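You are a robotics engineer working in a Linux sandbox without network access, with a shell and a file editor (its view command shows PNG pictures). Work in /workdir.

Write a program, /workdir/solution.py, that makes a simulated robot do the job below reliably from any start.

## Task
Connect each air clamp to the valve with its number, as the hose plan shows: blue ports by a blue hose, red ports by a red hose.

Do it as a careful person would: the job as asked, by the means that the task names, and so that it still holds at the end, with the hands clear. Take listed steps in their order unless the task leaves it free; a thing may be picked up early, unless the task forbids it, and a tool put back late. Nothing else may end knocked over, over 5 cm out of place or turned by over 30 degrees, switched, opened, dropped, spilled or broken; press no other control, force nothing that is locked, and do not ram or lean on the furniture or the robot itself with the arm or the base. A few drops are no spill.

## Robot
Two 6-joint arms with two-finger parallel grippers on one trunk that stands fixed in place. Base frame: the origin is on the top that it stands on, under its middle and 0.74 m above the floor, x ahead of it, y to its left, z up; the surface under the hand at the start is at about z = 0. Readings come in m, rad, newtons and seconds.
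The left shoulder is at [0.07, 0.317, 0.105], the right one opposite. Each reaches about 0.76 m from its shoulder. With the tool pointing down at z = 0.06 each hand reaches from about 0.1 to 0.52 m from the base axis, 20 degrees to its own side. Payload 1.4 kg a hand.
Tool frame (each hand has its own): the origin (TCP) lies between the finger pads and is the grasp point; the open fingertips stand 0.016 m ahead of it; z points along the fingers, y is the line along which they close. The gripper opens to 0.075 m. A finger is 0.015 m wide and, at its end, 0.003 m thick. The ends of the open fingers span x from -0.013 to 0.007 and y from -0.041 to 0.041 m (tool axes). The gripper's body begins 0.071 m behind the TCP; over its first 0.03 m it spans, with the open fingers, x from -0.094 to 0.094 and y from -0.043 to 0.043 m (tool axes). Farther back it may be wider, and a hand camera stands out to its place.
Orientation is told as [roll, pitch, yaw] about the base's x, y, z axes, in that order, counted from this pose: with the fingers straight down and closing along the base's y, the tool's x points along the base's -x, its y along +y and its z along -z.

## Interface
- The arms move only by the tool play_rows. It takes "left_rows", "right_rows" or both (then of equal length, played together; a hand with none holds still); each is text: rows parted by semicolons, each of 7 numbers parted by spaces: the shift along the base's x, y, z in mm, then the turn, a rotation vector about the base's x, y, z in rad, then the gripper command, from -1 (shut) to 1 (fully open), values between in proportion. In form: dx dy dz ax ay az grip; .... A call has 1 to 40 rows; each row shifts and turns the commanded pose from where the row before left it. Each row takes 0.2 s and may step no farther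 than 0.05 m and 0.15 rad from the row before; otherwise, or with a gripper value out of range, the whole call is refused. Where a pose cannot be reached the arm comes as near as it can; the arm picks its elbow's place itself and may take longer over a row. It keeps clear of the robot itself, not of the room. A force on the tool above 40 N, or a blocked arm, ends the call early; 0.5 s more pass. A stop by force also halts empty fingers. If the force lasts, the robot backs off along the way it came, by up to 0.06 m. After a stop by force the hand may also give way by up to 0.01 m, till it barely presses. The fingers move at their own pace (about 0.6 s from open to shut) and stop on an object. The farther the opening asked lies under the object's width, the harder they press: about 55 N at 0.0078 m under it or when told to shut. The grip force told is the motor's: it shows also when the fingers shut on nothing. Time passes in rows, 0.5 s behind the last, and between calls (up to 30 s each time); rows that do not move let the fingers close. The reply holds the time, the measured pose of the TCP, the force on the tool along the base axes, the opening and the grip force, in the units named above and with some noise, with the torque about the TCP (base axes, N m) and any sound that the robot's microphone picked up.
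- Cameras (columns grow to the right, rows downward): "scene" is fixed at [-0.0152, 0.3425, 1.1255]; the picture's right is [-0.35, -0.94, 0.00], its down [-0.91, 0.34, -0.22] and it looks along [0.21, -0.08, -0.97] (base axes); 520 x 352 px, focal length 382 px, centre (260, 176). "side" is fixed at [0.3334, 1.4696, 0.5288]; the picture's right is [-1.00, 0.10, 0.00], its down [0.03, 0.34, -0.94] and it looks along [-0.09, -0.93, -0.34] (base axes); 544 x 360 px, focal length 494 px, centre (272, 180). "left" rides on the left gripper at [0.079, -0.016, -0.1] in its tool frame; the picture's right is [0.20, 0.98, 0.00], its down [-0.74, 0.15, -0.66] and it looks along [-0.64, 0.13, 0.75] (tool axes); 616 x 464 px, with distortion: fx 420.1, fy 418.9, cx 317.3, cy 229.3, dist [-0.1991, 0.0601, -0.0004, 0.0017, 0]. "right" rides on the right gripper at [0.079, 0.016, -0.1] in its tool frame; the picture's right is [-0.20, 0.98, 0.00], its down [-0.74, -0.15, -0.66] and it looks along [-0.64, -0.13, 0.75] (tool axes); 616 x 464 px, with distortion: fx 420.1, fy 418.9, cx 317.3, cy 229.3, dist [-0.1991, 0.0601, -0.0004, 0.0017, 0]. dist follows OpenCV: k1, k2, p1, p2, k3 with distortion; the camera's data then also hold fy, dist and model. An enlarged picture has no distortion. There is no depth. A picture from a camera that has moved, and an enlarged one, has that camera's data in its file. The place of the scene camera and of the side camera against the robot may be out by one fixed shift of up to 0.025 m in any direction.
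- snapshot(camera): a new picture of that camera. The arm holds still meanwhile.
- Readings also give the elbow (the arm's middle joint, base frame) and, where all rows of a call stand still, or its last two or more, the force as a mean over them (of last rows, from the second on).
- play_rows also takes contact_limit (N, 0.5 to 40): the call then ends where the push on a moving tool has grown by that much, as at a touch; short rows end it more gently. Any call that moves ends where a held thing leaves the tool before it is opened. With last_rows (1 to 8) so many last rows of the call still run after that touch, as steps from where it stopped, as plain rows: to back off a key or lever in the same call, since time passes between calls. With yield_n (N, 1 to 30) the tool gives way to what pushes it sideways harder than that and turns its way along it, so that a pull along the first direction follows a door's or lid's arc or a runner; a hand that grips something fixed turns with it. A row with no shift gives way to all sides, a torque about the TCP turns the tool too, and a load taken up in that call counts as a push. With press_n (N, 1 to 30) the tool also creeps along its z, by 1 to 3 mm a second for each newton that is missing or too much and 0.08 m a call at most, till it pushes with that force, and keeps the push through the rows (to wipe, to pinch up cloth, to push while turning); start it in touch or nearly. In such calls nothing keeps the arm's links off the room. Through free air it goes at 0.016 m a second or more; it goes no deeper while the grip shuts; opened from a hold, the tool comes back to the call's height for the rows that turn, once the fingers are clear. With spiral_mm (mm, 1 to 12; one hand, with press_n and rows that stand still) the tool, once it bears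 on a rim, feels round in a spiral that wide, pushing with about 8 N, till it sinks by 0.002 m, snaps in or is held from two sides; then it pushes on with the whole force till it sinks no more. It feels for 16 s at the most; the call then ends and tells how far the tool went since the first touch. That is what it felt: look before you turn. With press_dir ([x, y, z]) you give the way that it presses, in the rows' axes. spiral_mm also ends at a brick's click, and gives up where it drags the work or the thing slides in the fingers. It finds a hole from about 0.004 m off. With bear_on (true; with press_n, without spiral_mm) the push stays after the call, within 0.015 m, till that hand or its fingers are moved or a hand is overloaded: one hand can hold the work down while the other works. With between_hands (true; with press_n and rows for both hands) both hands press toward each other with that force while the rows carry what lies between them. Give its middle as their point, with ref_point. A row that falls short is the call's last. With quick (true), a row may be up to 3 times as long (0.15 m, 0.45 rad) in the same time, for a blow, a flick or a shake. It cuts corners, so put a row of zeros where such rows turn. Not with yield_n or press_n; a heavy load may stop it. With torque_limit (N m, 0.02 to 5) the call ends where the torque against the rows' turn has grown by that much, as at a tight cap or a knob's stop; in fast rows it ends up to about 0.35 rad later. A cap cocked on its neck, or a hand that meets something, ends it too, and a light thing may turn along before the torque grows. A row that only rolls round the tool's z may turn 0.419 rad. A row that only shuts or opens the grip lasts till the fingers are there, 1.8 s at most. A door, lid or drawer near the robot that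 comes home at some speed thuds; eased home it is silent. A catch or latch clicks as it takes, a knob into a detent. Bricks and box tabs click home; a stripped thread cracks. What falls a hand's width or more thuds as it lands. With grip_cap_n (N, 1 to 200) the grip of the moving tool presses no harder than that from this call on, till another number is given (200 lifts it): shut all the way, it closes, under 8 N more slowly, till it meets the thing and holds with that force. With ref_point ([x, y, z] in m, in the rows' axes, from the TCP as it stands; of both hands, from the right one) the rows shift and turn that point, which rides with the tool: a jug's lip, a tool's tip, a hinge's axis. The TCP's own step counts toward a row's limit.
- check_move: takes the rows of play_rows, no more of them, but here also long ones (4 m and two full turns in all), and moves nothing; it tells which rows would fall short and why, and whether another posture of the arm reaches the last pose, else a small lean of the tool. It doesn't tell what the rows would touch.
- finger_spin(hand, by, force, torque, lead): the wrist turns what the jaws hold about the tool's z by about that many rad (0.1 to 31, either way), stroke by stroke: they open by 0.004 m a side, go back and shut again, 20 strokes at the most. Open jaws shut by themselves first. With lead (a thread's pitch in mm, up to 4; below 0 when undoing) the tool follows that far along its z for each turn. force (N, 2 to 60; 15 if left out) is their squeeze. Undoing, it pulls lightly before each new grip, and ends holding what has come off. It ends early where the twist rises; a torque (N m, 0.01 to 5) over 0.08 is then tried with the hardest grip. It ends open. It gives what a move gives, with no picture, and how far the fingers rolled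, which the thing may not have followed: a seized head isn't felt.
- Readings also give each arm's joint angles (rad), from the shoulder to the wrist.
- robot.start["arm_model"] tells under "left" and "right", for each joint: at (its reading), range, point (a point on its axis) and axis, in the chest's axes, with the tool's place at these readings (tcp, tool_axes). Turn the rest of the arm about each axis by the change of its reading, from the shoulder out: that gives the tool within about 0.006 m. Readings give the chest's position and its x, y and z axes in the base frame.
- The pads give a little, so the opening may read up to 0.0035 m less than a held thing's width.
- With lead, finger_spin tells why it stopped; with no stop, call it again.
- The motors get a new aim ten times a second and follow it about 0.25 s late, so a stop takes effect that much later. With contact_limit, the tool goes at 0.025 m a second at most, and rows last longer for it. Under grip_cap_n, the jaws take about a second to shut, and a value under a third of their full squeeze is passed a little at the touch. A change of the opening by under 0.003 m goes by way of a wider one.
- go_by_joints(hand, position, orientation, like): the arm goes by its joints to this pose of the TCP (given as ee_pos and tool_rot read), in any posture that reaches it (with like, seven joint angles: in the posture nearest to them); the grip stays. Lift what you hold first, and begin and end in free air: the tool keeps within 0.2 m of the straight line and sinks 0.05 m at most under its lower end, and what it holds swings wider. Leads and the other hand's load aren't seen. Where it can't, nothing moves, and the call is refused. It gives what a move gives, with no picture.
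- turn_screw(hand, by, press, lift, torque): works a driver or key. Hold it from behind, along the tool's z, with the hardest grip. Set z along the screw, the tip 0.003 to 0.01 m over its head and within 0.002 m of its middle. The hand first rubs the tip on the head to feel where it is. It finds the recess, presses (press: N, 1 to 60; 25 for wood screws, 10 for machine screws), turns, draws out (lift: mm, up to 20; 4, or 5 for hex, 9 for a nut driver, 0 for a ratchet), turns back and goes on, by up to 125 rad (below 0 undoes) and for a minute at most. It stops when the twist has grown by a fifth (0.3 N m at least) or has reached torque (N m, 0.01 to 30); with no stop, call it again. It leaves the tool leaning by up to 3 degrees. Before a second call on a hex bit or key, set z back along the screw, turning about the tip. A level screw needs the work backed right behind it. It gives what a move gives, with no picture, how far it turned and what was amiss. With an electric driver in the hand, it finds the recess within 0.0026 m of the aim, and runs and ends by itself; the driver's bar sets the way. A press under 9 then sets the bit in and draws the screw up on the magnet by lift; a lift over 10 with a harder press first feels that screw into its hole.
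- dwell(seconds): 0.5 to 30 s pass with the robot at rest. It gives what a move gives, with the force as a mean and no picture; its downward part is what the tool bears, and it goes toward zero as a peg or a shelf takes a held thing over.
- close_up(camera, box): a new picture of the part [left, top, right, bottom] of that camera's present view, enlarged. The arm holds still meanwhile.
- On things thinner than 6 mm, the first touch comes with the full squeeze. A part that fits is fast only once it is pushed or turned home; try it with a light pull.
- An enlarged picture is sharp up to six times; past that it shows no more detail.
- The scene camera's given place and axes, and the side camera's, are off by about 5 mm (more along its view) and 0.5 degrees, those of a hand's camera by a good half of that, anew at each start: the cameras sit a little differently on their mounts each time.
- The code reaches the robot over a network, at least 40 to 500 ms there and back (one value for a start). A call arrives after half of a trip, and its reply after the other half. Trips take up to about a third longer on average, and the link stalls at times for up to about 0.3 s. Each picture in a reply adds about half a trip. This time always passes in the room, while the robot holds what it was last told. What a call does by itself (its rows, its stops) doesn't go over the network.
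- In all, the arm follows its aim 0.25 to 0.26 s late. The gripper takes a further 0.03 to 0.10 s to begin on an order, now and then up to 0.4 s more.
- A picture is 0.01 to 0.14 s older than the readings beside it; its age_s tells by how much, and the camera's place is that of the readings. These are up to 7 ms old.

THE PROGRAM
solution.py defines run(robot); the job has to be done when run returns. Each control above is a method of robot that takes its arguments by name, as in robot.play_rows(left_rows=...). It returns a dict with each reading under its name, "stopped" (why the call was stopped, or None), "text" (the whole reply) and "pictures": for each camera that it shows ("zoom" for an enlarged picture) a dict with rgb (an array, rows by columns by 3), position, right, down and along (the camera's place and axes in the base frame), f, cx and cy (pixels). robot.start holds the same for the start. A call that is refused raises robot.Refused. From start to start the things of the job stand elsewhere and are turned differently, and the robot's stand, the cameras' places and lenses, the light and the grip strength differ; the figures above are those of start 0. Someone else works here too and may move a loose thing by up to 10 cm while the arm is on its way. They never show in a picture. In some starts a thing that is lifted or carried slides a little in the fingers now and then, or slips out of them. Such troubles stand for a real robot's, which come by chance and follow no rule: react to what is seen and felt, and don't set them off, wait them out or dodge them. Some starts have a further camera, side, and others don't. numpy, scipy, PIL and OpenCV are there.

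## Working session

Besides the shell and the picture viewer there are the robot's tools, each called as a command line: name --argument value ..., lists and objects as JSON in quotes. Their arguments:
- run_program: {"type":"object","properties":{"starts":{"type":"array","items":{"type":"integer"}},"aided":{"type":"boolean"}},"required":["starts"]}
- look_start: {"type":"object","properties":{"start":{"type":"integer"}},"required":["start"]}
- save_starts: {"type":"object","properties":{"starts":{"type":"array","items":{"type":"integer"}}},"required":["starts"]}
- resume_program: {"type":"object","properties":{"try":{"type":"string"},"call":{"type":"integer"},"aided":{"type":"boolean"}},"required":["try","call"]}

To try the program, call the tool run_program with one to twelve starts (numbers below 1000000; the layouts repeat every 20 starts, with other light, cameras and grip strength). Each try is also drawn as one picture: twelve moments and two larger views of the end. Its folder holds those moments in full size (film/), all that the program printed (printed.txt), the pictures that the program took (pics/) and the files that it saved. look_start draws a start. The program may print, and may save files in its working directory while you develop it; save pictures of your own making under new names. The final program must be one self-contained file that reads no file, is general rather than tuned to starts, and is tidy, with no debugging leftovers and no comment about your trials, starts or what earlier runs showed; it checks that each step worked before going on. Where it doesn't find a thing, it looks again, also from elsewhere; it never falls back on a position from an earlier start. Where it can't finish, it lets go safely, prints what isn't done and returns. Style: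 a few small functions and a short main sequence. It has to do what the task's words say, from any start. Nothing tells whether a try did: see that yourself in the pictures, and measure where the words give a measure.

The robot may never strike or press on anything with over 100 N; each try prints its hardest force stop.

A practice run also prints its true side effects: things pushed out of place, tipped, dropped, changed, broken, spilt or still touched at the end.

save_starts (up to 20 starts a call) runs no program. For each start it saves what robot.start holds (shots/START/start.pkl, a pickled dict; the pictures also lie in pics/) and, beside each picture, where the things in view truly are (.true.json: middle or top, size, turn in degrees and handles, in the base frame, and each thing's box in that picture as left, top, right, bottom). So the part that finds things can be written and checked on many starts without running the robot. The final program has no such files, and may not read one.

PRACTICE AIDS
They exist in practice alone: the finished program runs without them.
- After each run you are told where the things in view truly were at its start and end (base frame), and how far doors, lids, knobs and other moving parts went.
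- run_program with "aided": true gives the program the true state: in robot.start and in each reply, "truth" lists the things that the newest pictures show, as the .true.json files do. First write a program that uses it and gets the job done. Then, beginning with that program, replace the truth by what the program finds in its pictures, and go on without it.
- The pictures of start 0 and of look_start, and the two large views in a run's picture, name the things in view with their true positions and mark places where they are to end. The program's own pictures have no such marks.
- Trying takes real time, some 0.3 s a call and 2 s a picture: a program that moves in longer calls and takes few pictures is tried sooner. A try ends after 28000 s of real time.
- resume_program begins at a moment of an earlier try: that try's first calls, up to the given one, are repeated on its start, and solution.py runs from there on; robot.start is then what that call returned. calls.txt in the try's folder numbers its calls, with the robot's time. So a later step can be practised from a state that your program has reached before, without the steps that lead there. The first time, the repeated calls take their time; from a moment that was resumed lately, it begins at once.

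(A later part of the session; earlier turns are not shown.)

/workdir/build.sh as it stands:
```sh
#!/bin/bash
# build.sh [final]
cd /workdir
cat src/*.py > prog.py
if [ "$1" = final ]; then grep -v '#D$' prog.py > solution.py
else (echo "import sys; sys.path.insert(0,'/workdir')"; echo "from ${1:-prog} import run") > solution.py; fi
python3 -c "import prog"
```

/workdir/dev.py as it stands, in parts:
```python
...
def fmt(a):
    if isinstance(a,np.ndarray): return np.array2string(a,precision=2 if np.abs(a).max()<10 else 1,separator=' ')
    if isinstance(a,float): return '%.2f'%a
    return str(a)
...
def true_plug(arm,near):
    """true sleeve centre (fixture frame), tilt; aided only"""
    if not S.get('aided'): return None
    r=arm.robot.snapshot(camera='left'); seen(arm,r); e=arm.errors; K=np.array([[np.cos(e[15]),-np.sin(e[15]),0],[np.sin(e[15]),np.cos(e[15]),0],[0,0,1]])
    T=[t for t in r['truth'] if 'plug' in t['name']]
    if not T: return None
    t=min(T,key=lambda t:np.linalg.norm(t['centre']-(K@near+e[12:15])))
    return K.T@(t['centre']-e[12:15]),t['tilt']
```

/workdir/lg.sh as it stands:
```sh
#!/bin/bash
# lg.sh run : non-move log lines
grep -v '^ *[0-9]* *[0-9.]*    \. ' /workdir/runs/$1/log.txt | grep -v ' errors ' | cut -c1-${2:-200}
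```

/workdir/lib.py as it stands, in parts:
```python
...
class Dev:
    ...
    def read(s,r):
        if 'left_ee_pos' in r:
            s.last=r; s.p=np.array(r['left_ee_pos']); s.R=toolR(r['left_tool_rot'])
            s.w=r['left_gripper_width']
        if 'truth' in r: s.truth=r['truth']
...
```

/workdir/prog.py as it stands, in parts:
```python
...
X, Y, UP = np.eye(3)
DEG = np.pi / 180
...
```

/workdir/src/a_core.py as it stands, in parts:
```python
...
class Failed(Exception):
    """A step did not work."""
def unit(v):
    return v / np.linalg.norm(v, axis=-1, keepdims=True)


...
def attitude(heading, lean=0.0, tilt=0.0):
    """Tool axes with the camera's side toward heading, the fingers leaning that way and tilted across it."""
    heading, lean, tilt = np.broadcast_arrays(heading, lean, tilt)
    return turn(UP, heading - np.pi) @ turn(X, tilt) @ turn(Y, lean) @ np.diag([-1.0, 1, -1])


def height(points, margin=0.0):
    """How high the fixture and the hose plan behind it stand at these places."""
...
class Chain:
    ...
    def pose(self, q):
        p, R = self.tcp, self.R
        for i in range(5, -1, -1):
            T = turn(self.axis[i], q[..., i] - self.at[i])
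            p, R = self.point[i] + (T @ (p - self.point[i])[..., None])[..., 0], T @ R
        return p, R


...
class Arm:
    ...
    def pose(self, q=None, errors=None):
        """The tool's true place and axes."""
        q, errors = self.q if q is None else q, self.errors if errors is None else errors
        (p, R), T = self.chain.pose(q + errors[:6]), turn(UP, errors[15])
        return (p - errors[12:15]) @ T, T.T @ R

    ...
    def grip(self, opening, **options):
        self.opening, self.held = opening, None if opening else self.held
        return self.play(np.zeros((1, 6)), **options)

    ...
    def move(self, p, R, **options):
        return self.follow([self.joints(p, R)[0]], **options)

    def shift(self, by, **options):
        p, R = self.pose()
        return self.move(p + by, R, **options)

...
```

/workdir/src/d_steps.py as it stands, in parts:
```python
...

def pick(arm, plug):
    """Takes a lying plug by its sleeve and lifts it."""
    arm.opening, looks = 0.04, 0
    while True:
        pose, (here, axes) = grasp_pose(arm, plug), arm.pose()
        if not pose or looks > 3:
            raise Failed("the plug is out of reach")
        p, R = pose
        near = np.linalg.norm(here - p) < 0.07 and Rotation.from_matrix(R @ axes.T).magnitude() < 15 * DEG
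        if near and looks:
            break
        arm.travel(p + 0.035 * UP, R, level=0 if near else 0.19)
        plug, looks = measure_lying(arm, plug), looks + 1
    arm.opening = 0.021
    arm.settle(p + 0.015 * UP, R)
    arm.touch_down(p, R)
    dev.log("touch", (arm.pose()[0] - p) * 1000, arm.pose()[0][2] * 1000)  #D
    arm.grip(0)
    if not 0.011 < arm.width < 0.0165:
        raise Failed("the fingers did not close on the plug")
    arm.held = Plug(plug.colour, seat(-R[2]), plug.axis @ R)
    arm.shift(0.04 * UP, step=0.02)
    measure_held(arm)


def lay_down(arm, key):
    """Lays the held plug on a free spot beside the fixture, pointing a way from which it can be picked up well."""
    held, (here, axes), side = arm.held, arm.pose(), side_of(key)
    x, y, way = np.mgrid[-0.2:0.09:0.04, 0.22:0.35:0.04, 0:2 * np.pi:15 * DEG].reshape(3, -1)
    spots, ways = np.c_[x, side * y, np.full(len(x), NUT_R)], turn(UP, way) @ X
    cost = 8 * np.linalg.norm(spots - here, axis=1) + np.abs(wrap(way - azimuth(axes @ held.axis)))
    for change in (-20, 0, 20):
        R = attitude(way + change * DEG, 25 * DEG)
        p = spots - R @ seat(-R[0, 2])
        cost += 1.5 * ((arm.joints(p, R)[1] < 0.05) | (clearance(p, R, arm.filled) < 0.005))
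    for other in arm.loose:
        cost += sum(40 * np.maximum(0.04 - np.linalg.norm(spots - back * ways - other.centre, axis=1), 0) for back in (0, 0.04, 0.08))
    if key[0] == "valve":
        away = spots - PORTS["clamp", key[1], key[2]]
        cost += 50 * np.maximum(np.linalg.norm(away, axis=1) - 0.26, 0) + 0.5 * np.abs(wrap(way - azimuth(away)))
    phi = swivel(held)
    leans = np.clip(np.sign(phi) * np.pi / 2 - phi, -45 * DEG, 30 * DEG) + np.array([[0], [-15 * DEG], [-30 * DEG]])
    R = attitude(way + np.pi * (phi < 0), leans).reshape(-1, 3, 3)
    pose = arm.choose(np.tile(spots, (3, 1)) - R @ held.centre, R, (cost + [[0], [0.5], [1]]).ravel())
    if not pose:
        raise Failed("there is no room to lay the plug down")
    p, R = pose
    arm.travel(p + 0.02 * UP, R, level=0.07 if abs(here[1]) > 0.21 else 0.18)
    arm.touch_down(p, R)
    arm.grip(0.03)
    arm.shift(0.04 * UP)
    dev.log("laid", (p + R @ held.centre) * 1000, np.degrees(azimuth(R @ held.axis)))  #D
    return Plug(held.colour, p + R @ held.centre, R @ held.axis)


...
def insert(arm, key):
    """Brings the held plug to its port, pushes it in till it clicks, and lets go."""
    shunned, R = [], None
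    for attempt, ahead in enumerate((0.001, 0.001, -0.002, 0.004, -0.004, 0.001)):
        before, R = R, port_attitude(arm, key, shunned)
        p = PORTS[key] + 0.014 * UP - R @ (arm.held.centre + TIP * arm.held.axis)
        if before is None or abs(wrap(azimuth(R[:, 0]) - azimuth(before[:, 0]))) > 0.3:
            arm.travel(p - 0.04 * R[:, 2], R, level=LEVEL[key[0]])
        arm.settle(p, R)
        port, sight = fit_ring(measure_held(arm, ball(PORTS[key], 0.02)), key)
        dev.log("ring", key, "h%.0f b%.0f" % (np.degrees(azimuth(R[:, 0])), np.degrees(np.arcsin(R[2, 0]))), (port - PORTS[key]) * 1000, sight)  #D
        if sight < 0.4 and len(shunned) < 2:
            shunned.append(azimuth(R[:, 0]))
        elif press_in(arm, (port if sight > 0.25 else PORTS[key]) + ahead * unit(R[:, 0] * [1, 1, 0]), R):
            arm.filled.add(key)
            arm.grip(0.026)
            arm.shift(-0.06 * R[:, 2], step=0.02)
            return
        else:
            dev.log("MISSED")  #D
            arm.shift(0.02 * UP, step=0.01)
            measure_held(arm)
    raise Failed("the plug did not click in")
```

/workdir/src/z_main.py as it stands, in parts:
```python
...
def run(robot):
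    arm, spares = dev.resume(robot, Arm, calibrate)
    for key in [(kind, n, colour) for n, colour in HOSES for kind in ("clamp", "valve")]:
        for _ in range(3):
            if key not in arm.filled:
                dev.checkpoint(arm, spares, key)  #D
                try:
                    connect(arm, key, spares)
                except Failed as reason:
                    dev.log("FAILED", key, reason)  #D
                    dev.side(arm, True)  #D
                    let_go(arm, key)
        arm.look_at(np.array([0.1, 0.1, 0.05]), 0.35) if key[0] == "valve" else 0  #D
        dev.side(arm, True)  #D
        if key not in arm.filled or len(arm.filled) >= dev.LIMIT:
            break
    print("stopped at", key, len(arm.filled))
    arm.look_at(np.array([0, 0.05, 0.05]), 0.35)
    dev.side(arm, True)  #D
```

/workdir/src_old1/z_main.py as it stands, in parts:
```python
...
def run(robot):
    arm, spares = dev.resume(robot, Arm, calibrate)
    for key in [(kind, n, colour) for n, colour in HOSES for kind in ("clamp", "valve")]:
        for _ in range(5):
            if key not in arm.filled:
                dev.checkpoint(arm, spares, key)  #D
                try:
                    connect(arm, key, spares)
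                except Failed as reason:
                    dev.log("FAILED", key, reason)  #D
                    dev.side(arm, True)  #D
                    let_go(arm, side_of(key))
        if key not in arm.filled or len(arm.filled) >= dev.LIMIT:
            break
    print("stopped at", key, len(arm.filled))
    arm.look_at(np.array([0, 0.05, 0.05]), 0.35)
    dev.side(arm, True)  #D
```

View /workdir/tmp/m.png

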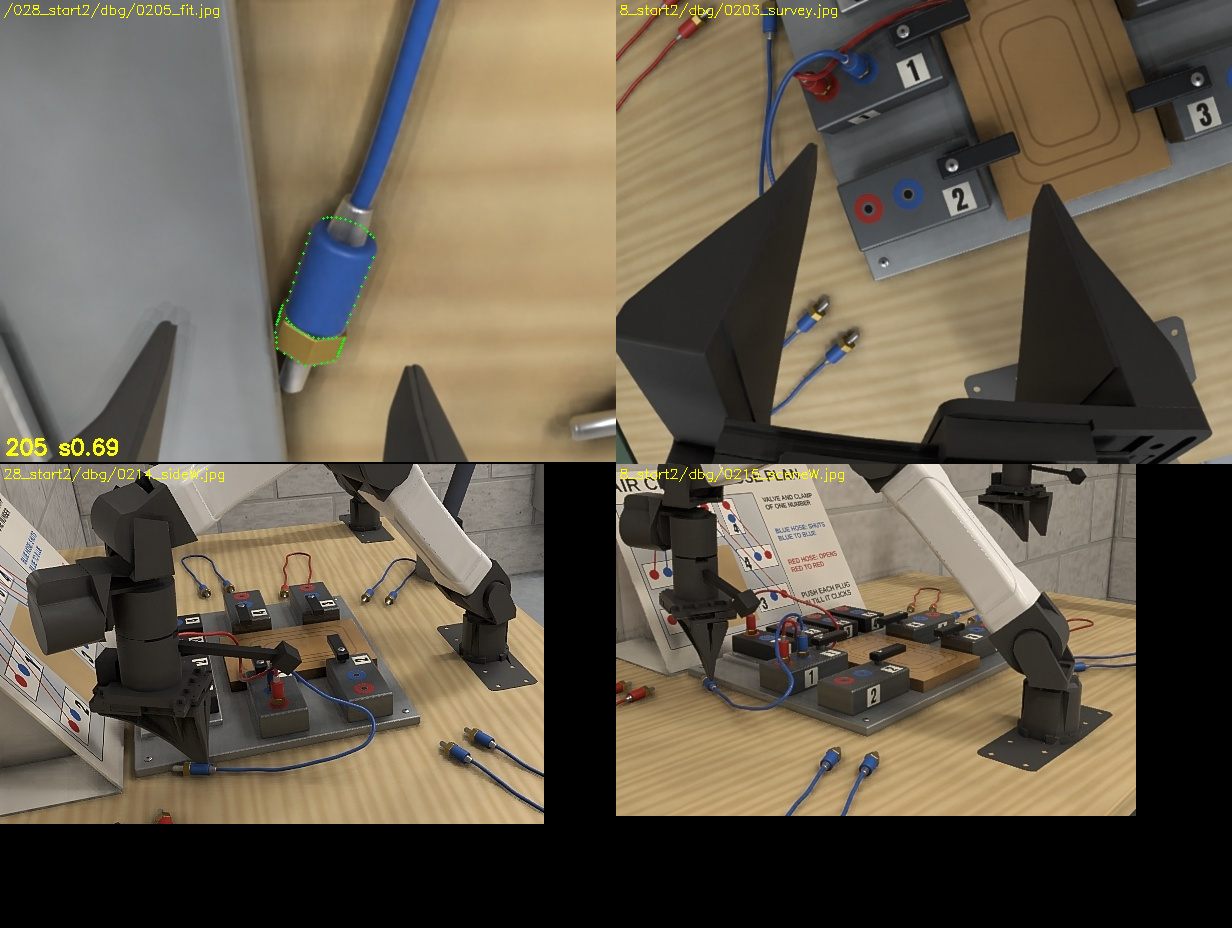

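```bash
cd /workdir && python3 - <<'E'
import re
s=open('src/d_steps.py').read()
s=s.replace('''    R = attitude(way + np.pi * (phi < 0), leans).reshape(-1, 3, 3)
''','''    R = attitude(np.tile(way, 3) + np.pi * (phi < 0), np.repeat(leans, len(way)))
''').replace("np.array([[0], [-15 * DEG], [-30 * DEG]])","np.array([0, -15, -30]) * DEG")
s=s.replace('''    arm.grip(0)
    if not 0.011''','''    if arm.pose()[0][2] > p[2] + 0.006:
        rake(arm, p, R)
        raise Failed("a finger could not get down beside the plug")
    arm.grip(0)
    if not 0.011''')
s=s.replace('''def pick(arm, plug):''','''def rake(arm, p, R):
    """Draws what lies between the open fingers away from the edge on which one of them stands."""
    across = unit(R[:, 1] * [1, 1, 0])
    away = min(across, -across, key=lambda way: height(p + 0.015 * way, 0.005) - 0.001 * way @ p)
    arm.shift(0.01 * away - 0.003 * UP, step=0.004)
    arm.move(p + 0.03 * away, R, step=0.004)


def pick(arm, plug):''')
s=s.replace("(0.001, 0.001, -0.002, 0.004, -0.004, 0.001)","(0.001, 0.001, 0.001, -0.001, 0.003, 0.001, -0.002, 0.002, 0, 0.004)")
open('src/d_steps.py','w').write(s)
s=open('dev.py').read()
s=s.replace("return K.T@(t['centre']-e[12:15]),t['tilt']","return '%s tilt %s'%(fmt((K.T@(t['centre']-e[12:15]))*1000),t['tilt'])")
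open('dev.py','w').write(s)
s=open('src/z_main.py').read()
s=s.replace("for _ in range(3):","for _ in range(5):")
open('src/z_main.py','w').write(s)
E
echo 16 > limit.txt; ./build.sh; python3 - <<'E'
import json
t=json.load(open('/workdir/shots/0/'+[f for f in __import__('os').listdir('/workdir/shots/0') if f=='pics'][0]+'/000_scene.true.json'))
print(str(t)[:2500])
E
```

```text
{'time_s': 0.0, 'things': [{'name': 'blue clamp hose', 'centre': [0.164, 0.512, 0.003], 'corners': [[0.171, 0.419, 0.007], [0.188, 0.587, 0.002], [0.161, 0.594, 0.002], [0.132, 0.425, 0.007]], 'top_z': 0.007, 'box': [153, 222, 215, 242]}, {'name': 'blue hose plug', 'centre': [0.128, 0.403, 0.007], 'size': [0.015, 0.013, 0.047], 'yaw': 172.0, 'tilt': 90, 'foot_top_z': [-0.003, 0.017]}, {'name': 'blue hose plug', 'centre': [0.168, 0.398, 0.007], 'size': [0.015, 0.013, 0.047], 'yaw': 172.0, 'tilt': 90, 'foot_top_z': [-0.003, 0.017]}, {'name': 'red clamp hose', 'centre': [0.336, 0.607, 0.003], 'corners': [[0.337, 0.514, 0.007], [0.366, 0.677, 0.002], [0.339, 0.687, 0.002], [0.298, 0.522, 0.007]], 'top_z': 0.007, 'box': [108, 174, 163, 188]}, {'name': 'red hose plug', 'centre': [0.293, 0.501, 0.007], 'size': [0.015, 0.013, 0.047], 'yaw': 165.0, 'tilt': 90, 'foot_top_z': [-0.003, 0.017], 'box': [170, 183, 181, 189]}, {'name': 'red hose plug', 'centre': [0.333, 0.493, 0.007], 'size': [0.015, 0.013, 0.047], 'yaw': 169.0, 'tilt': 90, 'foot_top_z': [-0.003, 0.017], 'box': [163, 170, 179, 176]}, {'name': 'blue clamp hose', 'centre': [0.402, 0.596, 0.003], 'corners': [[0.387, 0.506, 0.007], [0.423, 0.504, 0.007], [0.41, 0.676, 0.002], [0.381, 0.673, 0.002]], 'top_z': 0.007, 'box': [104, 147, 161, 180]}, {'name': 'blue hose plug', 'centre': [0.386, 0.484, 0.007], 'size': [0.015, 0.013, 0.047], 'yaw': 178.0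, 'tilt': 90, 'foot_top_z': [-0.003, 0.017], 'box': [161, 153, 177, 160]}, {'name': 'blue hose plug', 'centre': [0.424, 0.482, 0.007], 'size': [0.015, 0.013, 0.047], 'yaw': -177.0, 'tilt': 90, 'foot_top_z': [-0.003, 0.017], 'box': [158, 141, 173, 148]}, {'name': 'red clamp hose', 'centre': [0.52, 0.646, 0.003], 'corners': [[0.516, 0.553, 0.007], [0.553, 0.714, 0.002], [0.527, 0.725, 0.002], [0.478, 0.563, 0.007]], 'top_z': 0.007, 'box': [78, 124, 134, 144]}, {'name': 'red hose plug', 'centre': [0.472, 0.542, 0.007], 'size': [0.015, 0.013, 0.047], 'yaw': 165.0, 'tilt': 90, 'foot_top_z': [-0.003, 0.017], 'box': [134, 134, 150, 139]}, {'name': 'red hose plug', 'centre': [0.511, 0.532, 0.007], 'size': [0.015, 0.013, 0.047], 'yaw': 165.0, 'tilt': 90, 'foot_top_z': [-0.003, 0.017], 'box': [134, 121, 150, 127]}, {'name': 'blue clamp hose', 'centre': [0.209, -0.124, 0.003], 'corners': [[0.214, -0.2, 0.002], [0.245, -0.191, 0.002], [0.206, -0.028, 0.007], [0.168, -0.042, 0.007]], 'top_z': 0.007, 'box': [350, 124, 399, 162]}, {'name': 'blue hose plug', 'centre': [0.162, -0.021,
```

run_program --starts '[0,2,5,8,11,15]' --aided true

```text
start 0: the program ran to its end; ended at 810 s after 474 calls; force stops 0; side effects: none; picture: runs/029_start0/film.png
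truly, at the start (base frame, m): blue clamp hose middle [0.164, 0.512, 0.003]; blue hose plug middle [0.128, 0.403, 0.007], turned 172.0 degrees; blue hose plug middle [0.168, 0.398, 0.007], turned 172.0 degrees; red clamp hose middle [0.336, 0.607, 0.003]; red hose plug middle [0.293, 0.501, 0.007], turned 165.0 degrees; red hose plug middle [0.333, 0.493, 0.007], turned 169.0 degrees; blue clamp hose middle [0.402, 0.596, 0.003]; blue hose plug middle [0.386, 0.484, 0.007], turned 178.0 degrees; blue hose plug middle [0.424, 0.482, 0.007], turned -177.0 degrees; red clamp hose middle [0.52, 0.646, 0.003]; red hose plug middle [0.472, 0.542, 0.007], turned 165.0 degrees; red hose plug middle [0.511, 0.532, 0.007], turned 165.0 degrees; blue clamp hose middle [0.209, -0.124, 0.003]; blue hose plug middle [0.162, -0.021, 0.007], turned 16.0 degrees; blue hose plug middle [0.2, -0.008, 0.007], turned 15.0 degrees; red clamp hose middle [0.294, -0.137, 0.003]
truly, at the end (base frame, m): blue clamp hose middle [0.164, 0.512, 0.003]; blue hose plug middle [0.128, 0.403, 0.007], turned 172.0 degrees; blue hose plug middle [0.168, 0.398, 0.007], turned 172.0 degrees; red clamp hose middle [0.459, 0.417, 0.071]; red hose plug middle [0.499, 0.346, 0.056], turned 18.0 degrees; red hose plug middle [0.365, 0.41, 0.055], turned 88.0 degrees; blue clamp hose middle [0.327, 0.452, 0.035]; blue hose plug middle [0.365, 0.377, 0.056], turned 86.0 degrees; blue hose plug middle [0.447, 0.504, 0.007], turned -89.0 degrees; red clamp hose middle [0.52, 0.646, 0.003]; red hose plug middle [0.472, 0.542, 0.007], turned 165.0 degrees; red hose plug middle [0.511, 0.532, 0.007], turned 165.0 degrees; blue clamp hose middle [0.209, -0.124, 0.003]; blue hose plug middle [0.162, -0.021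, 0.007], turned 16.0 degrees; blue hose plug middle [0.2, -0.008, 0.007], turned 15.0 degrees; red clamp hose middle [0.294, -0.137, 0.003]
stopped at ('valve', 1, 'blue') 3

start 2: the program ran to its end; ended at 815 s after 570 calls; force stops 5, the hardest at 46 N; side effects: none; picture: runs/029_start2/film.png
truly, at the start (base frame, m): blue clamp hose middle [0.127, 0.608, 0.003]; blue hose plug middle [0.154, 0.497, 0.007], turned -156.0 degrees; blue hose plug middle [0.191, 0.513, 0.007], turned -156.0 degrees; red clamp hose middle [0.264, 0.616, 0.003]; red hose plug middle [0.3, 0.507, 0.007], turned -151.0 degrees; red hose plug middle [0.336, 0.527, 0.007], turned -151.0 degrees; blue clamp hose middle [0.41, 0.63, 0.003]; blue hose plug middle [0.389, 0.517, 0.007], turned 179.0 degrees; blue hose plug middle [0.429, 0.517, 0.007], turned 179.0 degrees; red clamp hose middle [0.497, 0.646, 0.003]; red hose plug middle [0.499, 0.531, 0.007], turned -169.0 degrees; red hose plug middle [0.538, 0.539, 0.007], turned -169.0 degrees; blue clamp hose middle [0.084, -0.015, 0.003]; blue hose plug middle [0.129, 0.09, 0.007], turned -34.0 degrees; blue hose plug middle [0.163, 0.068, 0.007], turned -34.0 degrees; red clamp hose middle [0.245, -0.1, 0.003]
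truly, at the end (base frame, m): blue clamp hose middle [0.127, 0.608, 0.003]; blue hose plug middle [0.154, 0.497, 0.007], turned -156.0 degrees; blue hose plug middle [0.191, 0.513, 0.007], turned -156.0 degrees; red clamp hose middle [0.399, 0.339, 0.08]; red hose plug middle [0.365, 0.41, 0.056], turned 91.0 degrees; red hose plug middle [0.499, 0.346, 0.055], turned 125.0 degrees; blue clamp hose middle [0.374, 0.481, 0.047]; blue hose plug middle [0.294, 0.589, 0.007], turned -7.0 degrees; blue hose plug middle [0.364, 0.377, 0.058], turned 164.0 degrees; red clamp hose middle [0.497, 0.646, 0.003]; red hose plug middle [0.499, 0.531, 0.007], turned -169.0 degrees; red hose plug middle [0.538, 0.539, 0.007], turned -169.0 degrees; blue clamp hose middle [0.084, -0.015, 0.003]; blue hose plug middle [0.129, 0.09, 0.007], turned -34.0 degrees; blue hose plug middle [0.163, 0.068, 0.007], turned -34.0 degrees; red clamp hose middle [0.245, -0.1, 0.003]
stopped at ('valve', 1, 'blue') 3

start 5: the program ran to its end; ended at 726 s after 440 calls; force stops 0; side effects: none; picture: runs/029_start5/film.png
truly, at the start (base frame, m): blue clamp hose middle [0.11, 0.578, 0.003]; blue hose plug middle [0.154, 0.472, 0.007], turned -168.0 degrees; red clamp hose middle [0.332, 0.653, 0.003]; red hose plug middle [0.301, 0.543, 0.007], turned 172.0 degrees; red hose plug middle [0.332, 0.539, 0.007], turned 172.0 degrees; blue clamp hose middle [0.396, 0.613, 0.003]; blue hose plug middle [0.394, 0.499, 0.007], turned -175.0 degrees; blue hose plug middle [0.434, 0.505, 0.007], turned -167.0 degrees; red clamp hose middle [0.573, 0.618, 0.003]; red hose plug middle [0.518, 0.517, 0.007], turned 161.0 degrees; red hose plug middle [0.556, 0.504,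 0.007], turned 161.0 degrees; blue clamp hose middle [0.168, -0.036, 0.003]; blue hose plug middle [0.11, 0.063, 0.007], turned 20.0 degrees; blue hose plug middle [0.148, 0.076, 0.007], turned 20.0 degrees; red clamp hose middle [0.261, -0.103, 0.003]; red hose plug middle [0.265, 0.012, 0.007], turned -12.0 degrees
truly, at the end (base frame, m): blue clamp hose middle [0.11, 0.578, 0.003]; blue hose plug middle [0.154, 0.472, 0.007], turned -168.0 degrees; red clamp hose middle [0.472, 0.393, 0.067]; red hose plug middle [0.499, 0.346, 0.055], turned 15.0 degrees; red hose plug middle [0.365, 0.41, 0.056], turned 92.0 degrees; blue clamp hose middle [0.328, 0.453, 0.036]; blue hose plug middle [0.365, 0.377, 0.055], turned 99.0 degrees; blue hose plug middle [0.45, 0.503, 0.007], turned -88.0 degrees; red clamp hose middle [0.573, 0.618, 0.003]; red hose plug middle [0.518, 0.517, 0.007], turned 161.0 degrees; red hose plug middle [0.556, 0.504, 0.007], turned 161.0 degrees; blue clamp hose middle [0.168, -0.036, 0.003]; blue hose plug middle [0.11, 0.063, 0.007], turned 20.0 degrees; blue hose plug middle [0.148, 0.076, 0.007], turned 20.0 degrees; red clamp hose middle [0.261, -0.103, 0.003]; red hose plug middle [0.265, 0.012, 0.007], turned -12.0 degrees
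stopped at ('valve', 1, 'blue') 3

start 8: the program ran to its end; ended at 765 s after 467 calls; force stops 0; side effects: none; picture: runs/029_start8/film.png
truly, at the start (base frame, m): blue clamp hose middle [0.273, 0.594, 0.003]; blue hose plug middle [0.195, 0.509, 0.007], turned 149.0 degrees; blue hose plug middle [0.229, 0.488, 0.007], turned 147.0 degrees; red clamp hose middle [0.304, 0.635, 0.005]; red hose plug middle [0.3, 0.516, 0.007], turned -174.0 degrees; red hose plug middle [0.352, 0.534, 0.007], turned -170.0 degrees; blue clamp hose middle [0.418, 0.603, 0.003]; blue hose plug middle [0.398, 0.49, 0.007], turned 180.0 degrees; blue hose plug middle [0.438, 0.49, 0.007], turned 180.0 degrees; red clamp hose middle [0.566, 0.632, 0.003]; red hose plug middle [0.533, 0.522, 0.007], turned 174.0 degrees; red hose plug middle [0.573, 0.517, 0.007], turned 174.0 degrees; blue clamp hose middle [0.202, -0.119, 0.003]; blue hose plug middle [0.177, -0.007, 0.007], turned 3.0 degrees; blue hose plug middle [0.217, -0.006, 0.007], turned 3.0 degrees; red clamp hose middle [0.32, -0.1, 0.003]
truly, at the end (base frame, m): blue clamp hose middle [0.273, 0.594, 0.003]; blue hose plug middle [0.195, 0.509, 0.007], turned 149.0 degrees; blue hose plug middle [0.229, 0.488, 0.007], turned 147.0 degrees; red clamp hose middle [0.441, 0.326, 0.082]; red hose plug middle [0.366, 0.409, 0.061], turned 90.0 degrees; red hose plug middle [0.5, 0.346, 0.055], turned 165.0 degrees; blue clamp hose middle [0.328, 0.453, 0.036]; blue hose plug middle [0.365, 0.377, 0.056], turned 87.0 degrees; blue hose plug middle [0.448, 0.503, 0.007], turned -89.0 degrees; red clamp hose middle [0.566, 0.632, 0.003]; red hose plug middle [0.533, 0.522, 0.007], turned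 174.0 degrees; red hose plug middle [0.573, 0.517, 0.007], turned 174.0 degrees; blue clamp hose middle [0.202, -0.119, 0.003]; blue hose plug middle [0.177, -0.007, 0.007], turned 3.0 degrees; blue hose plug middle [0.217, -0.006, 0.007], turned 3.0 degrees; red clamp hose middle [0.32, -0.1, 0.003]
stopped at ('valve', 1, 'blue') 3

start 11: the program ran to its end; ended at 784 s after 472 calls; force stops 0; side effects: none; picture: runs/029_start11/film.png
truly, at the start (base frame, m): blue clamp hose middle [0.139, 0.59, 0.003]; blue hose plug middle [0.174, 0.481, 0.007], turned -152.0 degrees; blue hose plug middle [0.21, 0.499, 0.007], turned -152.0 degrees; red clamp hose middle [0.304, 0.649, 0.003]; red hose plug middle [0.286, 0.536, 0.007], turned -179.0 degrees; red hose plug middle [0.326, 0.536, 0.007], turned -179.0 degrees; blue clamp hose middle [0.369, 0.631, 0.003]; blue hose plug middle [0.373, 0.516, 0.007], turned -167.0 degrees; blue hose plug middle [0.412, 0.525, 0.007], turned -167.0 degrees; red clamp hose middle [0.516, 0.628, 0.003]; red hose plug middle [0.516, 0.513, 0.007], turned -170.0 degrees; red hose plug middle [0.555, 0.52, 0.007], turned -170.0 degrees; blue clamp hose middle [0.145, -0.051, 0.003]; blue hose plug middle [0.089, 0.049, 0.007], turned 19.0 degrees; blue hose plug middle [0.126, 0.062, 0.007], turned 19.0 degrees; red clamp hose middle [0.256, -0.102, 0.003]
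truly, at the end (base frame, m): blue clamp hose middle [0.139, 0.59, 0.003]; blue hose plug middle [0.174, 0.481, 0.007], turned -152.0 degrees; blue hose plug middle [0.21, 0.499, 0.007], turned -152.0 degrees; red clamp hose middle [0.449, 0.418, 0.093]; red hose plug middle [0.499, 0.346, 0.055], turned 18.0 degrees; red hose plug middle [0.365, 0.41, 0.055], turned 91.0 degrees; blue clamp hose middle [0.328, 0.453, 0.035]; blue hose plug middle [0.365, 0.377, 0.056], turned 86.0 degrees; blue hose plug middle [0.447, 0.507, 0.007], turned -88.0 degrees; red clamp hose middle [0.516, 0.628, 0.003]; red hose plug middle [0.516, 0.513, 0.007], turned -170.0 degrees; red hose plug middle [0.555, 0.52, 0.007], turned -170.0 degrees; blue clamp hose middle [0.145, -0.051, 0.003]; blue hose plug middle [0.089, 0.049, 0.007], turned 19.0 degrees; blue hose plug middle [0.126, 0.062, 0.007], turned 19.0 degrees; red clamp hose middle [0.256, -0.102, 0.003]
stopped at ('valve', 1, 'blue') 3

start 15: the program ran to its end; ended at 834 s after 454 calls; force stops 0; side effects: none; picture: runs/029_start15/film.png
truly, at the start (base frame, m): blue clamp hose middle [0.247, 0.643, 0.003]; blue hose plug middle [0.196, 0.541, 0.007], turned 164.0 degrees; blue hose plug middle [0.235, 0.529, 0.007], turned 164.0 degrees; red clamp hose middle [0.324, 0.629, 0.003]; red hose plug middle [0.307, 0.516, 0.007], turned -179.0 degrees; red hose plug middle [0.347, 0.517, 0.007], turned -179.0 degrees; blue clamp hose middle [0.39, 0.609, 0.003]; blue hose plug middle [0.388, 0.494, 0.007], turned -171.0 degrees; blue hose plug middle [0.427, 0.501, 0.007], turned -171.0 degrees; red clamp hose middle [0.469, 0.634, 0.003]; red hose plug middle [0.497, 0.523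, 0.007], turned -156.0 degrees; red hose plug middle [0.533, 0.539, 0.007], turned -156.0 degrees; blue clamp hose middle [0.191, -0.051, 0.003]; blue hose plug middle [0.123, 0.041, 0.007], turned 26.0 degrees; blue hose plug middle [0.159, 0.059, 0.007], turned 26.0 degrees; red clamp hose middle [0.402, -0.139, 0.004]
truly, at the end (base frame, m): blue clamp hose middle [0.247, 0.643, 0.003]; blue hose plug middle [0.196, 0.541, 0.007], turned 164.0 degrees; blue hose plug middle [0.235, 0.529, 0.007], turned 164.0 degrees; red clamp hose middle [0.449, 0.418, 0.1]; red hose plug middle [0.499, 0.346, 0.055], turned 21.0 degrees; red hose plug middle [0.365, 0.41, 0.055], turned 91.0 degrees; blue clamp hose middle [0.326, 0.452, 0.037]; blue hose plug middle [0.365, 0.377, 0.055], turned 101.0 degrees; blue hose plug middle [0.446, 0.503, 0.007], turned -87.0 degrees; red clamp hose middle [0.469, 0.634, 0.003]; red hose plug middle [0.497, 0.523, 0.007], turned -156.0 degrees; red hose plug middle [0.533, 0.539, 0.007], turned -156.0 degrees; blue clamp hose middle [0.191, -0.051, 0.003]; blue hose plug middle [0.123, 0.041, 0.007], turned 26.0 degrees; blue hose plug middle [0.159, 0.059, 0.007], turned 26.0 degrees; red clamp hose middle [0.402, -0.139, 0.004]
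stopped at ('valve', 1, 'blue') 3
```

```bash
cd /workdir; ./lg.sh 029_start0 110 | sed -n '/valve., 1, .blue/,$p' | grep -v survey | head -40;  ./lg.sh 029_start2 110 | sed -n '/valve., 1, .blue/,$p' | grep -v survey | head -60
```

```text
 130  197.8 ===== ('valve', 1, 'blue')
 139  219.3 lying [ 71.8 210.6   8.3] [ 0.91 -0.41 -0.02] 0.66 TRUE [0.437, 0.454, 0.007] yaw -115.0 tilt 90 |
 144  226.0 touch [ 0.16  0.84 -0.5 ] 16.42
 147  228.3 held [-0.83 -0.21  8.18] phi -84 was -85 support 0.49 TRUE [0.438, 0.455, 0.044] yaw -114.0 tilt 9
 151  235.3 laid [ 40.  220.    7.5] -45.00
 153  242.5 lying [ 58.7 215.7   7.6] [ 0.96 -0.27  0.02] 0.81 TRUE [0.421, 0.462, 0.007] yaw -105.0 tilt 90 |
 155  249.6 lying [ 54.8 216.9   9.5] [ 0.97 -0.25 -0.03] 0.65 TRUE [0.421, 0.462, 0.007] yaw -105.0 tilt 90 |
 157  253.0 lying [ 53.7 217.1   8.4] [ 0.97 -0.24  0.06] 0.67 TRUE [0.421, 0.462, 0.007] yaw -105.0 tilt 90 |
 160  257.9 touch [-0.82 -0.05 -0.67] 16.72
 163  260.4 held [-1.15 -0.11  8.69] phi -95 was -100 support 0.47 TRUE [0.422, 0.462, 0.042] yaw -104.0 tilt 
 167  267.6 laid [ 80.  260.    7.5] -43.80
 169  274.7 lying [ 85.8 256.1   7.7] [ 1.   -0.01  0.01] 0.85 TRUE [0.449, 0.504, 0.007] yaw -90.0 tilt 90 | 
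 171  281.8 lying [ 82.5 257.9   9. ] [ 1.    0.01 -0.04] 0.60 TRUE [0.449, 0.504, 0.007] yaw -90.0 tilt 90 | 
 176  288.1 touch [-0.02  0.61  0.66] 18.09
 179  290.4 held [ 0.47 -0.17  9.43] phi -89 was -90 support 0.38 TRUE [0.45, 0.506, 0.045] yaw -89.0 tilt 90 
 183  297.7 laid [ 80.  260.    7.5] -45.00
 185  305.0 lying [ 84.5 255.7   7.3] [ 1.   -0.02  0.01] 0.83 TRUE [0.447, 0.504, 0.007] yaw -91.0 tilt 90 | 
 187  311.7 lying [ 81.1 257.7   8.3] [ 1.   -0.   -0.03] 0.65 TRUE [0.447, 0.504, 0.007] yaw -91.0 tilt 90 | 
 192  318.4 touch [-0.27  0.06  0.16] 16.94
 195  320.7 held [ 0.73 -0.07  9.54] phi -91 was -90 support 0.55 TRUE [0.447, 0.505, 0.045] yaw -90.0 tilt 90
 199  328.1 laid [ 80.  260.    7.5] -45.00
 199  328.1 FAILED ('valve', 1, 'blue') its plug does not lie well
 203  330.5 ===== ('valve', 1, 'blue')
 210  343.9 lying [ 81.9 256.6   9. ] [ 1.    0.01 -0.  ] 0.65 TRUE [0.448, 0.502, 0.007] yaw -90.0 tilt 90 | 
 213  348.8 touch [ 0.25  0.82 -1.22] 15.97
 216  351.1 held [0.11 0.1  8.93] phi -92 was -90 support 0.58 TRUE [0.449, 0.505, 0.046] yaw -89.0 tilt 92 | 
 220  358.7 laid [ 80.  260.    7.5] -45.00
 222  365.8 lying [ 84.2 252.5   6.5] [ 1.   -0.01  0.  ] 0.84 TRUE [0.447, 0.501, 0.007] yaw -90.0 tilt 90 | 
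 224  372.6 lying [ 81.2 253.    8.6] [ 1.    0.   -0.01] 0.64 TRUE [0.447, 0.501, 0.007] yaw -90.0 tilt 90 | 
 227  377.2 touch [-0.79 -0.74 -0.72] 16.20
 230  379.6 held [-0.36  0.05  8.35] phi -88 was -90 support 0.38 TRUE [0.448, 0.5, 0.044] yaw -90.0 tilt 90 |
 234  386.9 laid [ 80.  260.    7.5] -45.00
 236  394.0 lying [ 86.  256.8   7.6] [ 1.   -0.01  0.01] 0.86 TRUE [0.449, 0.504, 0.007] yaw -90.0 tilt 90 | 
 238  400.7 lying [ 83.  257.5   9. ] [ 1.    0.01 -0.04] 0.61 TRUE [0.449, 0.504, 0.007] yaw -90.0 tilt 90 | 
 241  405.3 touch [-0.69 -0.03  0.84] 18.30
 244  407.7 held [ 0.51 -0.19  9.49] phi -89 was -90 support 0.43 TRUE [0.449, 0.504, 0.041] yaw -90.0 tilt 90
 248  415.2 laid [ 80.  260.    7.5] -45.00
 250  422.3 lying [ 87.5 256.    8.1] [1.   0.02 0.01] 0.85 TRUE [0.45, 0.503, 0.007] yaw -89.0 tilt 90 | true
 252  429.0 lying [ 83.6 257.1   8.2] [ 1.    0.03 -0.03] 0.64 TRUE [0.45, 0.503, 0.007] yaw -89.0 tilt 90 | t
 255  433.5 touch [-0.98 -0.8   0.79] 17.40
 326  404.6 ===== ('valve', 1, 'blue')
 331  419.0 lying [-25.  205.4  12.5] [-0.89  0.44 -0.13] 0.72 TRUE [0.327, 0.454, 0.009] yaw 76.0 tilt 80 | t
 333  422.6 touch [2.37 2.81 2.24] 24.21
 336  425.1 held [ 4.6 -0.2 13.8] phi 113 was 115 support 0.74 TRUE [0.326, 0.456, 0.045] yaw 82.0 tilt 79 | t
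 342  434.9 laid [-80.  300.    7.5] 150.00
 344  438.8 lying [-119.3  280.5    9.3] [-0.05  1.    0.03] 0.77 TRUE [0.239, 0.533, 0.007] yaw 3.0 tilt 90 |
 346  445.1 lying [-110.7  282.3    3.8] [-0.4   0.89  0.23] 0.66 TRUE [0.244, 0.534, 0.007] yaw 25.0 tilt 90 
 348  452.3 lying [-110.2  283.8    9.8] [-0.43  0.9   0.05] 0.78 TRUE [0.244, 0.534, 0.007] yaw 25.0 tilt 90 
 352  457.4 touch [-1.18  0.99  0.04] 18.97
 355  459.5 held [-0.63  0.03  8.91] phi 85 was 85 support 0.78 TRUE [0.243, 0.535, 0.047] yaw 26.0 tilt 90 | 
 359  465.9 laid [-40.  340.    7.5] 120.00
 361  468.8 lying [-43.1 334.9   9.8] [0.04 1.   0.04] 0.83 TRUE [0.312, 0.586, 0.007] yaw -2.0 tilt 90 | true
 363  475.9 lying [-44.4 333.4   6.5] [0.03 0.96 0.27] 0.63 TRUE [0.312, 0.586, 0.007] yaw -2.0 tilt 90 | true
 368  482.1 touch [-1.47 -1.85  3.8 ] 19.19
 371  484.3 held [ 0.46 -0.04  9.34] phi -88 was -100 support 0.35 TRUE [0.311, 0.586, 0.045] yaw -2.0 tilt 91
 375  491.4 laid [-40.  340.    7.5] 121.37
 377  498.2 lying [-44.6 338.6   9.6] [0.09 1.   0.04] 0.78 TRUE [0.313, 0.59, 0.007] yaw -4.0 tilt 90 | true-
 379  505.2 lying [-44.3 338.7   2.5] [0.1  0.98 0.16] 0.67 TRUE [0.313, 0.59, 0.007] yaw -4.0 tilt 90 | true-
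 386  514.0 touch [-0.93 -1.45  7.82] 18.63
 388  517.3 FAILED ('valve', 1, 'blue') a finger could not get down beside the plug
 392  519.9 ===== ('valve', 1, 'blue')
 397  530.8 lying [-62.7 337.8   5.2] [0.14 0.98 0.14] 0.79 TRUE [0.295, 0.59, 0.007] yaw -7.0 tilt 90 | true-
 403  538.6 touch [-1.63 -0.5   5.27] 18.96
 406  541.2 held [1.46 0.03 9.71] phi -95 was -100 support 0.46 TRUE [0.294, 0.591, 0.043] yaw -8.0 tilt 89 | 
 410  548.3 laid [-40.  340.    7.5] 120.96
 412  555.4 lying [-42.3 337.4   9. ] [0.1  0.99 0.02] 0.71 TRUE [0.314, 0.59, 0.007] yaw -4.0 tilt 90 | true-
 414  562.2 lying [-43.  337.4   4.5] [0.1  0.97 0.22] 0.71 TRUE [0.314, 0.59, 0.007] yaw -4.0 tilt 90 | true-
 419  569.2 touch [-0.67 -0.58  5.83] 18.88
 422  571.5 held [ 1.58 -0.03  9.66] phi -92 was -100 support 0.41 TRUE [0.315, 0.592, 0.045] yaw -5.0 tilt 90
 426  578.3 laid [-40.  340.    7.5] 120.92
 428  585.4 lying [-44.8 337.2   9.3] [0.07 1.   0.03] 0.75 TRUE [0.311, 0.589, 0.007] yaw -2.0 tilt 90 | true
 430  592.3 lying [-46.5 337.1   3.4] [0.07 0.98 0.17] 0.71 TRUE [0.311, 0.589, 0.007] yaw -2.0 tilt 90 | true
 435  599.1 touch [-1.02 -1.11  7.73] 19.38
 437  602.4 FAILED ('valve', 1, 'blue') a finger could not get down beside the plug
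 441  605.0 ===== ('valve', 1, 'blue')
 446  616.1 lying [-74.3 338.7   4.8] [0.09 0.98 0.15] 0.74 TRUE [0.283, 0.591, 0.007] yaw -4.0 tilt 90 | true
 451  623.0 touch [-0.77 -0.74  5.71] 18.83
 454  625.3 held [ 1.48 -0.18  9.48] phi -95 was -100 support 0.41 TRUE [0.283, 0.593, 0.045] yaw -5.0 tilt 89
 460  634.8 laid [-40.  340.    7.5] 120.00
 462  641.9 lying [-41.3 335.9   9.5] [0.08 1.   0.  ] 0.71 TRUE [0.315, 0.588, 0.007] yaw -3.0 tilt 90 | true
 464  649.0 lying [-43.  335.7   4. ] [0.07 0.98 0.17] 0.72 TRUE [0.315, 0.588, 0.007] yaw -3.0 tilt 90 | true
 471  657.4 touch [0.02 0.17 6.63] 18.86
 473  660.9 FAILED ('valve', 1, 'blue') a finger could not get down beside the plug
 477  663.3 ===== ('valve', 1, 'blue')
 482  674.6 lying [-60.9 335.3   5.3] [0.12 0.98 0.15] 0.79 TRUE [0.297, 0.588, 0.007] yaw -6.0 tilt 90 | true
 488  682.7 touch [ 0.13 -0.28  5.03] 18.78
 491  684.9 held [1.83 0.01 9.77] phi -96 was -100 support 0.43 TRUE [0.297, 0.59, 0.044] yaw -6.0 tilt 90 | t
 497  694.4 laid [-40.  340.    7.5] 120.00
 499  701.4 lying [-44.  336.    9.7] [0.13 0.99 0.05] 0.72 TRUE [0.312, 0.588, 0.007] yaw -5.0 tilt 90 | true
 501  708.4 lying [-45.8 336.7   3.6] [0.11 0.98 0.19] 0.71 TRUE [0.312, 0.588, 0.007] yaw -5.0 tilt 90 | true
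 506  715.3 touch [-0.42 -1.43  6.81] 18.71
 508  718.8 FAILED ('valve', 1, 'blue') a finger could not get down beside the plug
 512  721.3 ===== ('valve', 1, 'blue')
 517  733.1 lying [-73.3 342.9   5. ] [0.1  0.98 0.16] 0.76 TRUE [0.284, 0.595, 0.007] yaw -4.0 tilt 90 | true
 522  740.0 touch [-0.27  0.64  5.52] 18.89
 525  742.3 held [ 2.1 -0.  10.1] phi -95 was -100 support 0.42 TRUE [0.284, 0.597, 0.043] yaw -5.0 tilt 90 | 
 531  751.8 laid [-40.  340.    7.5] 120.00
 533  758.9 lying [-41.  336.    9.3] [0.09 1.   0.  ] 0.71 TRUE [0.316, 0.588, 0.007] yaw -3.0 tilt 90 | true
 535  765.8 lying [-41.7 335.4   5.6] [0.08 0.97 0.24] 0.69 TRUE [0.316, 0.588, 0.007] yaw -3.0 tilt 90 | true
 540  772.8 touch [-0.4   0.47  4.84] 19.04
```

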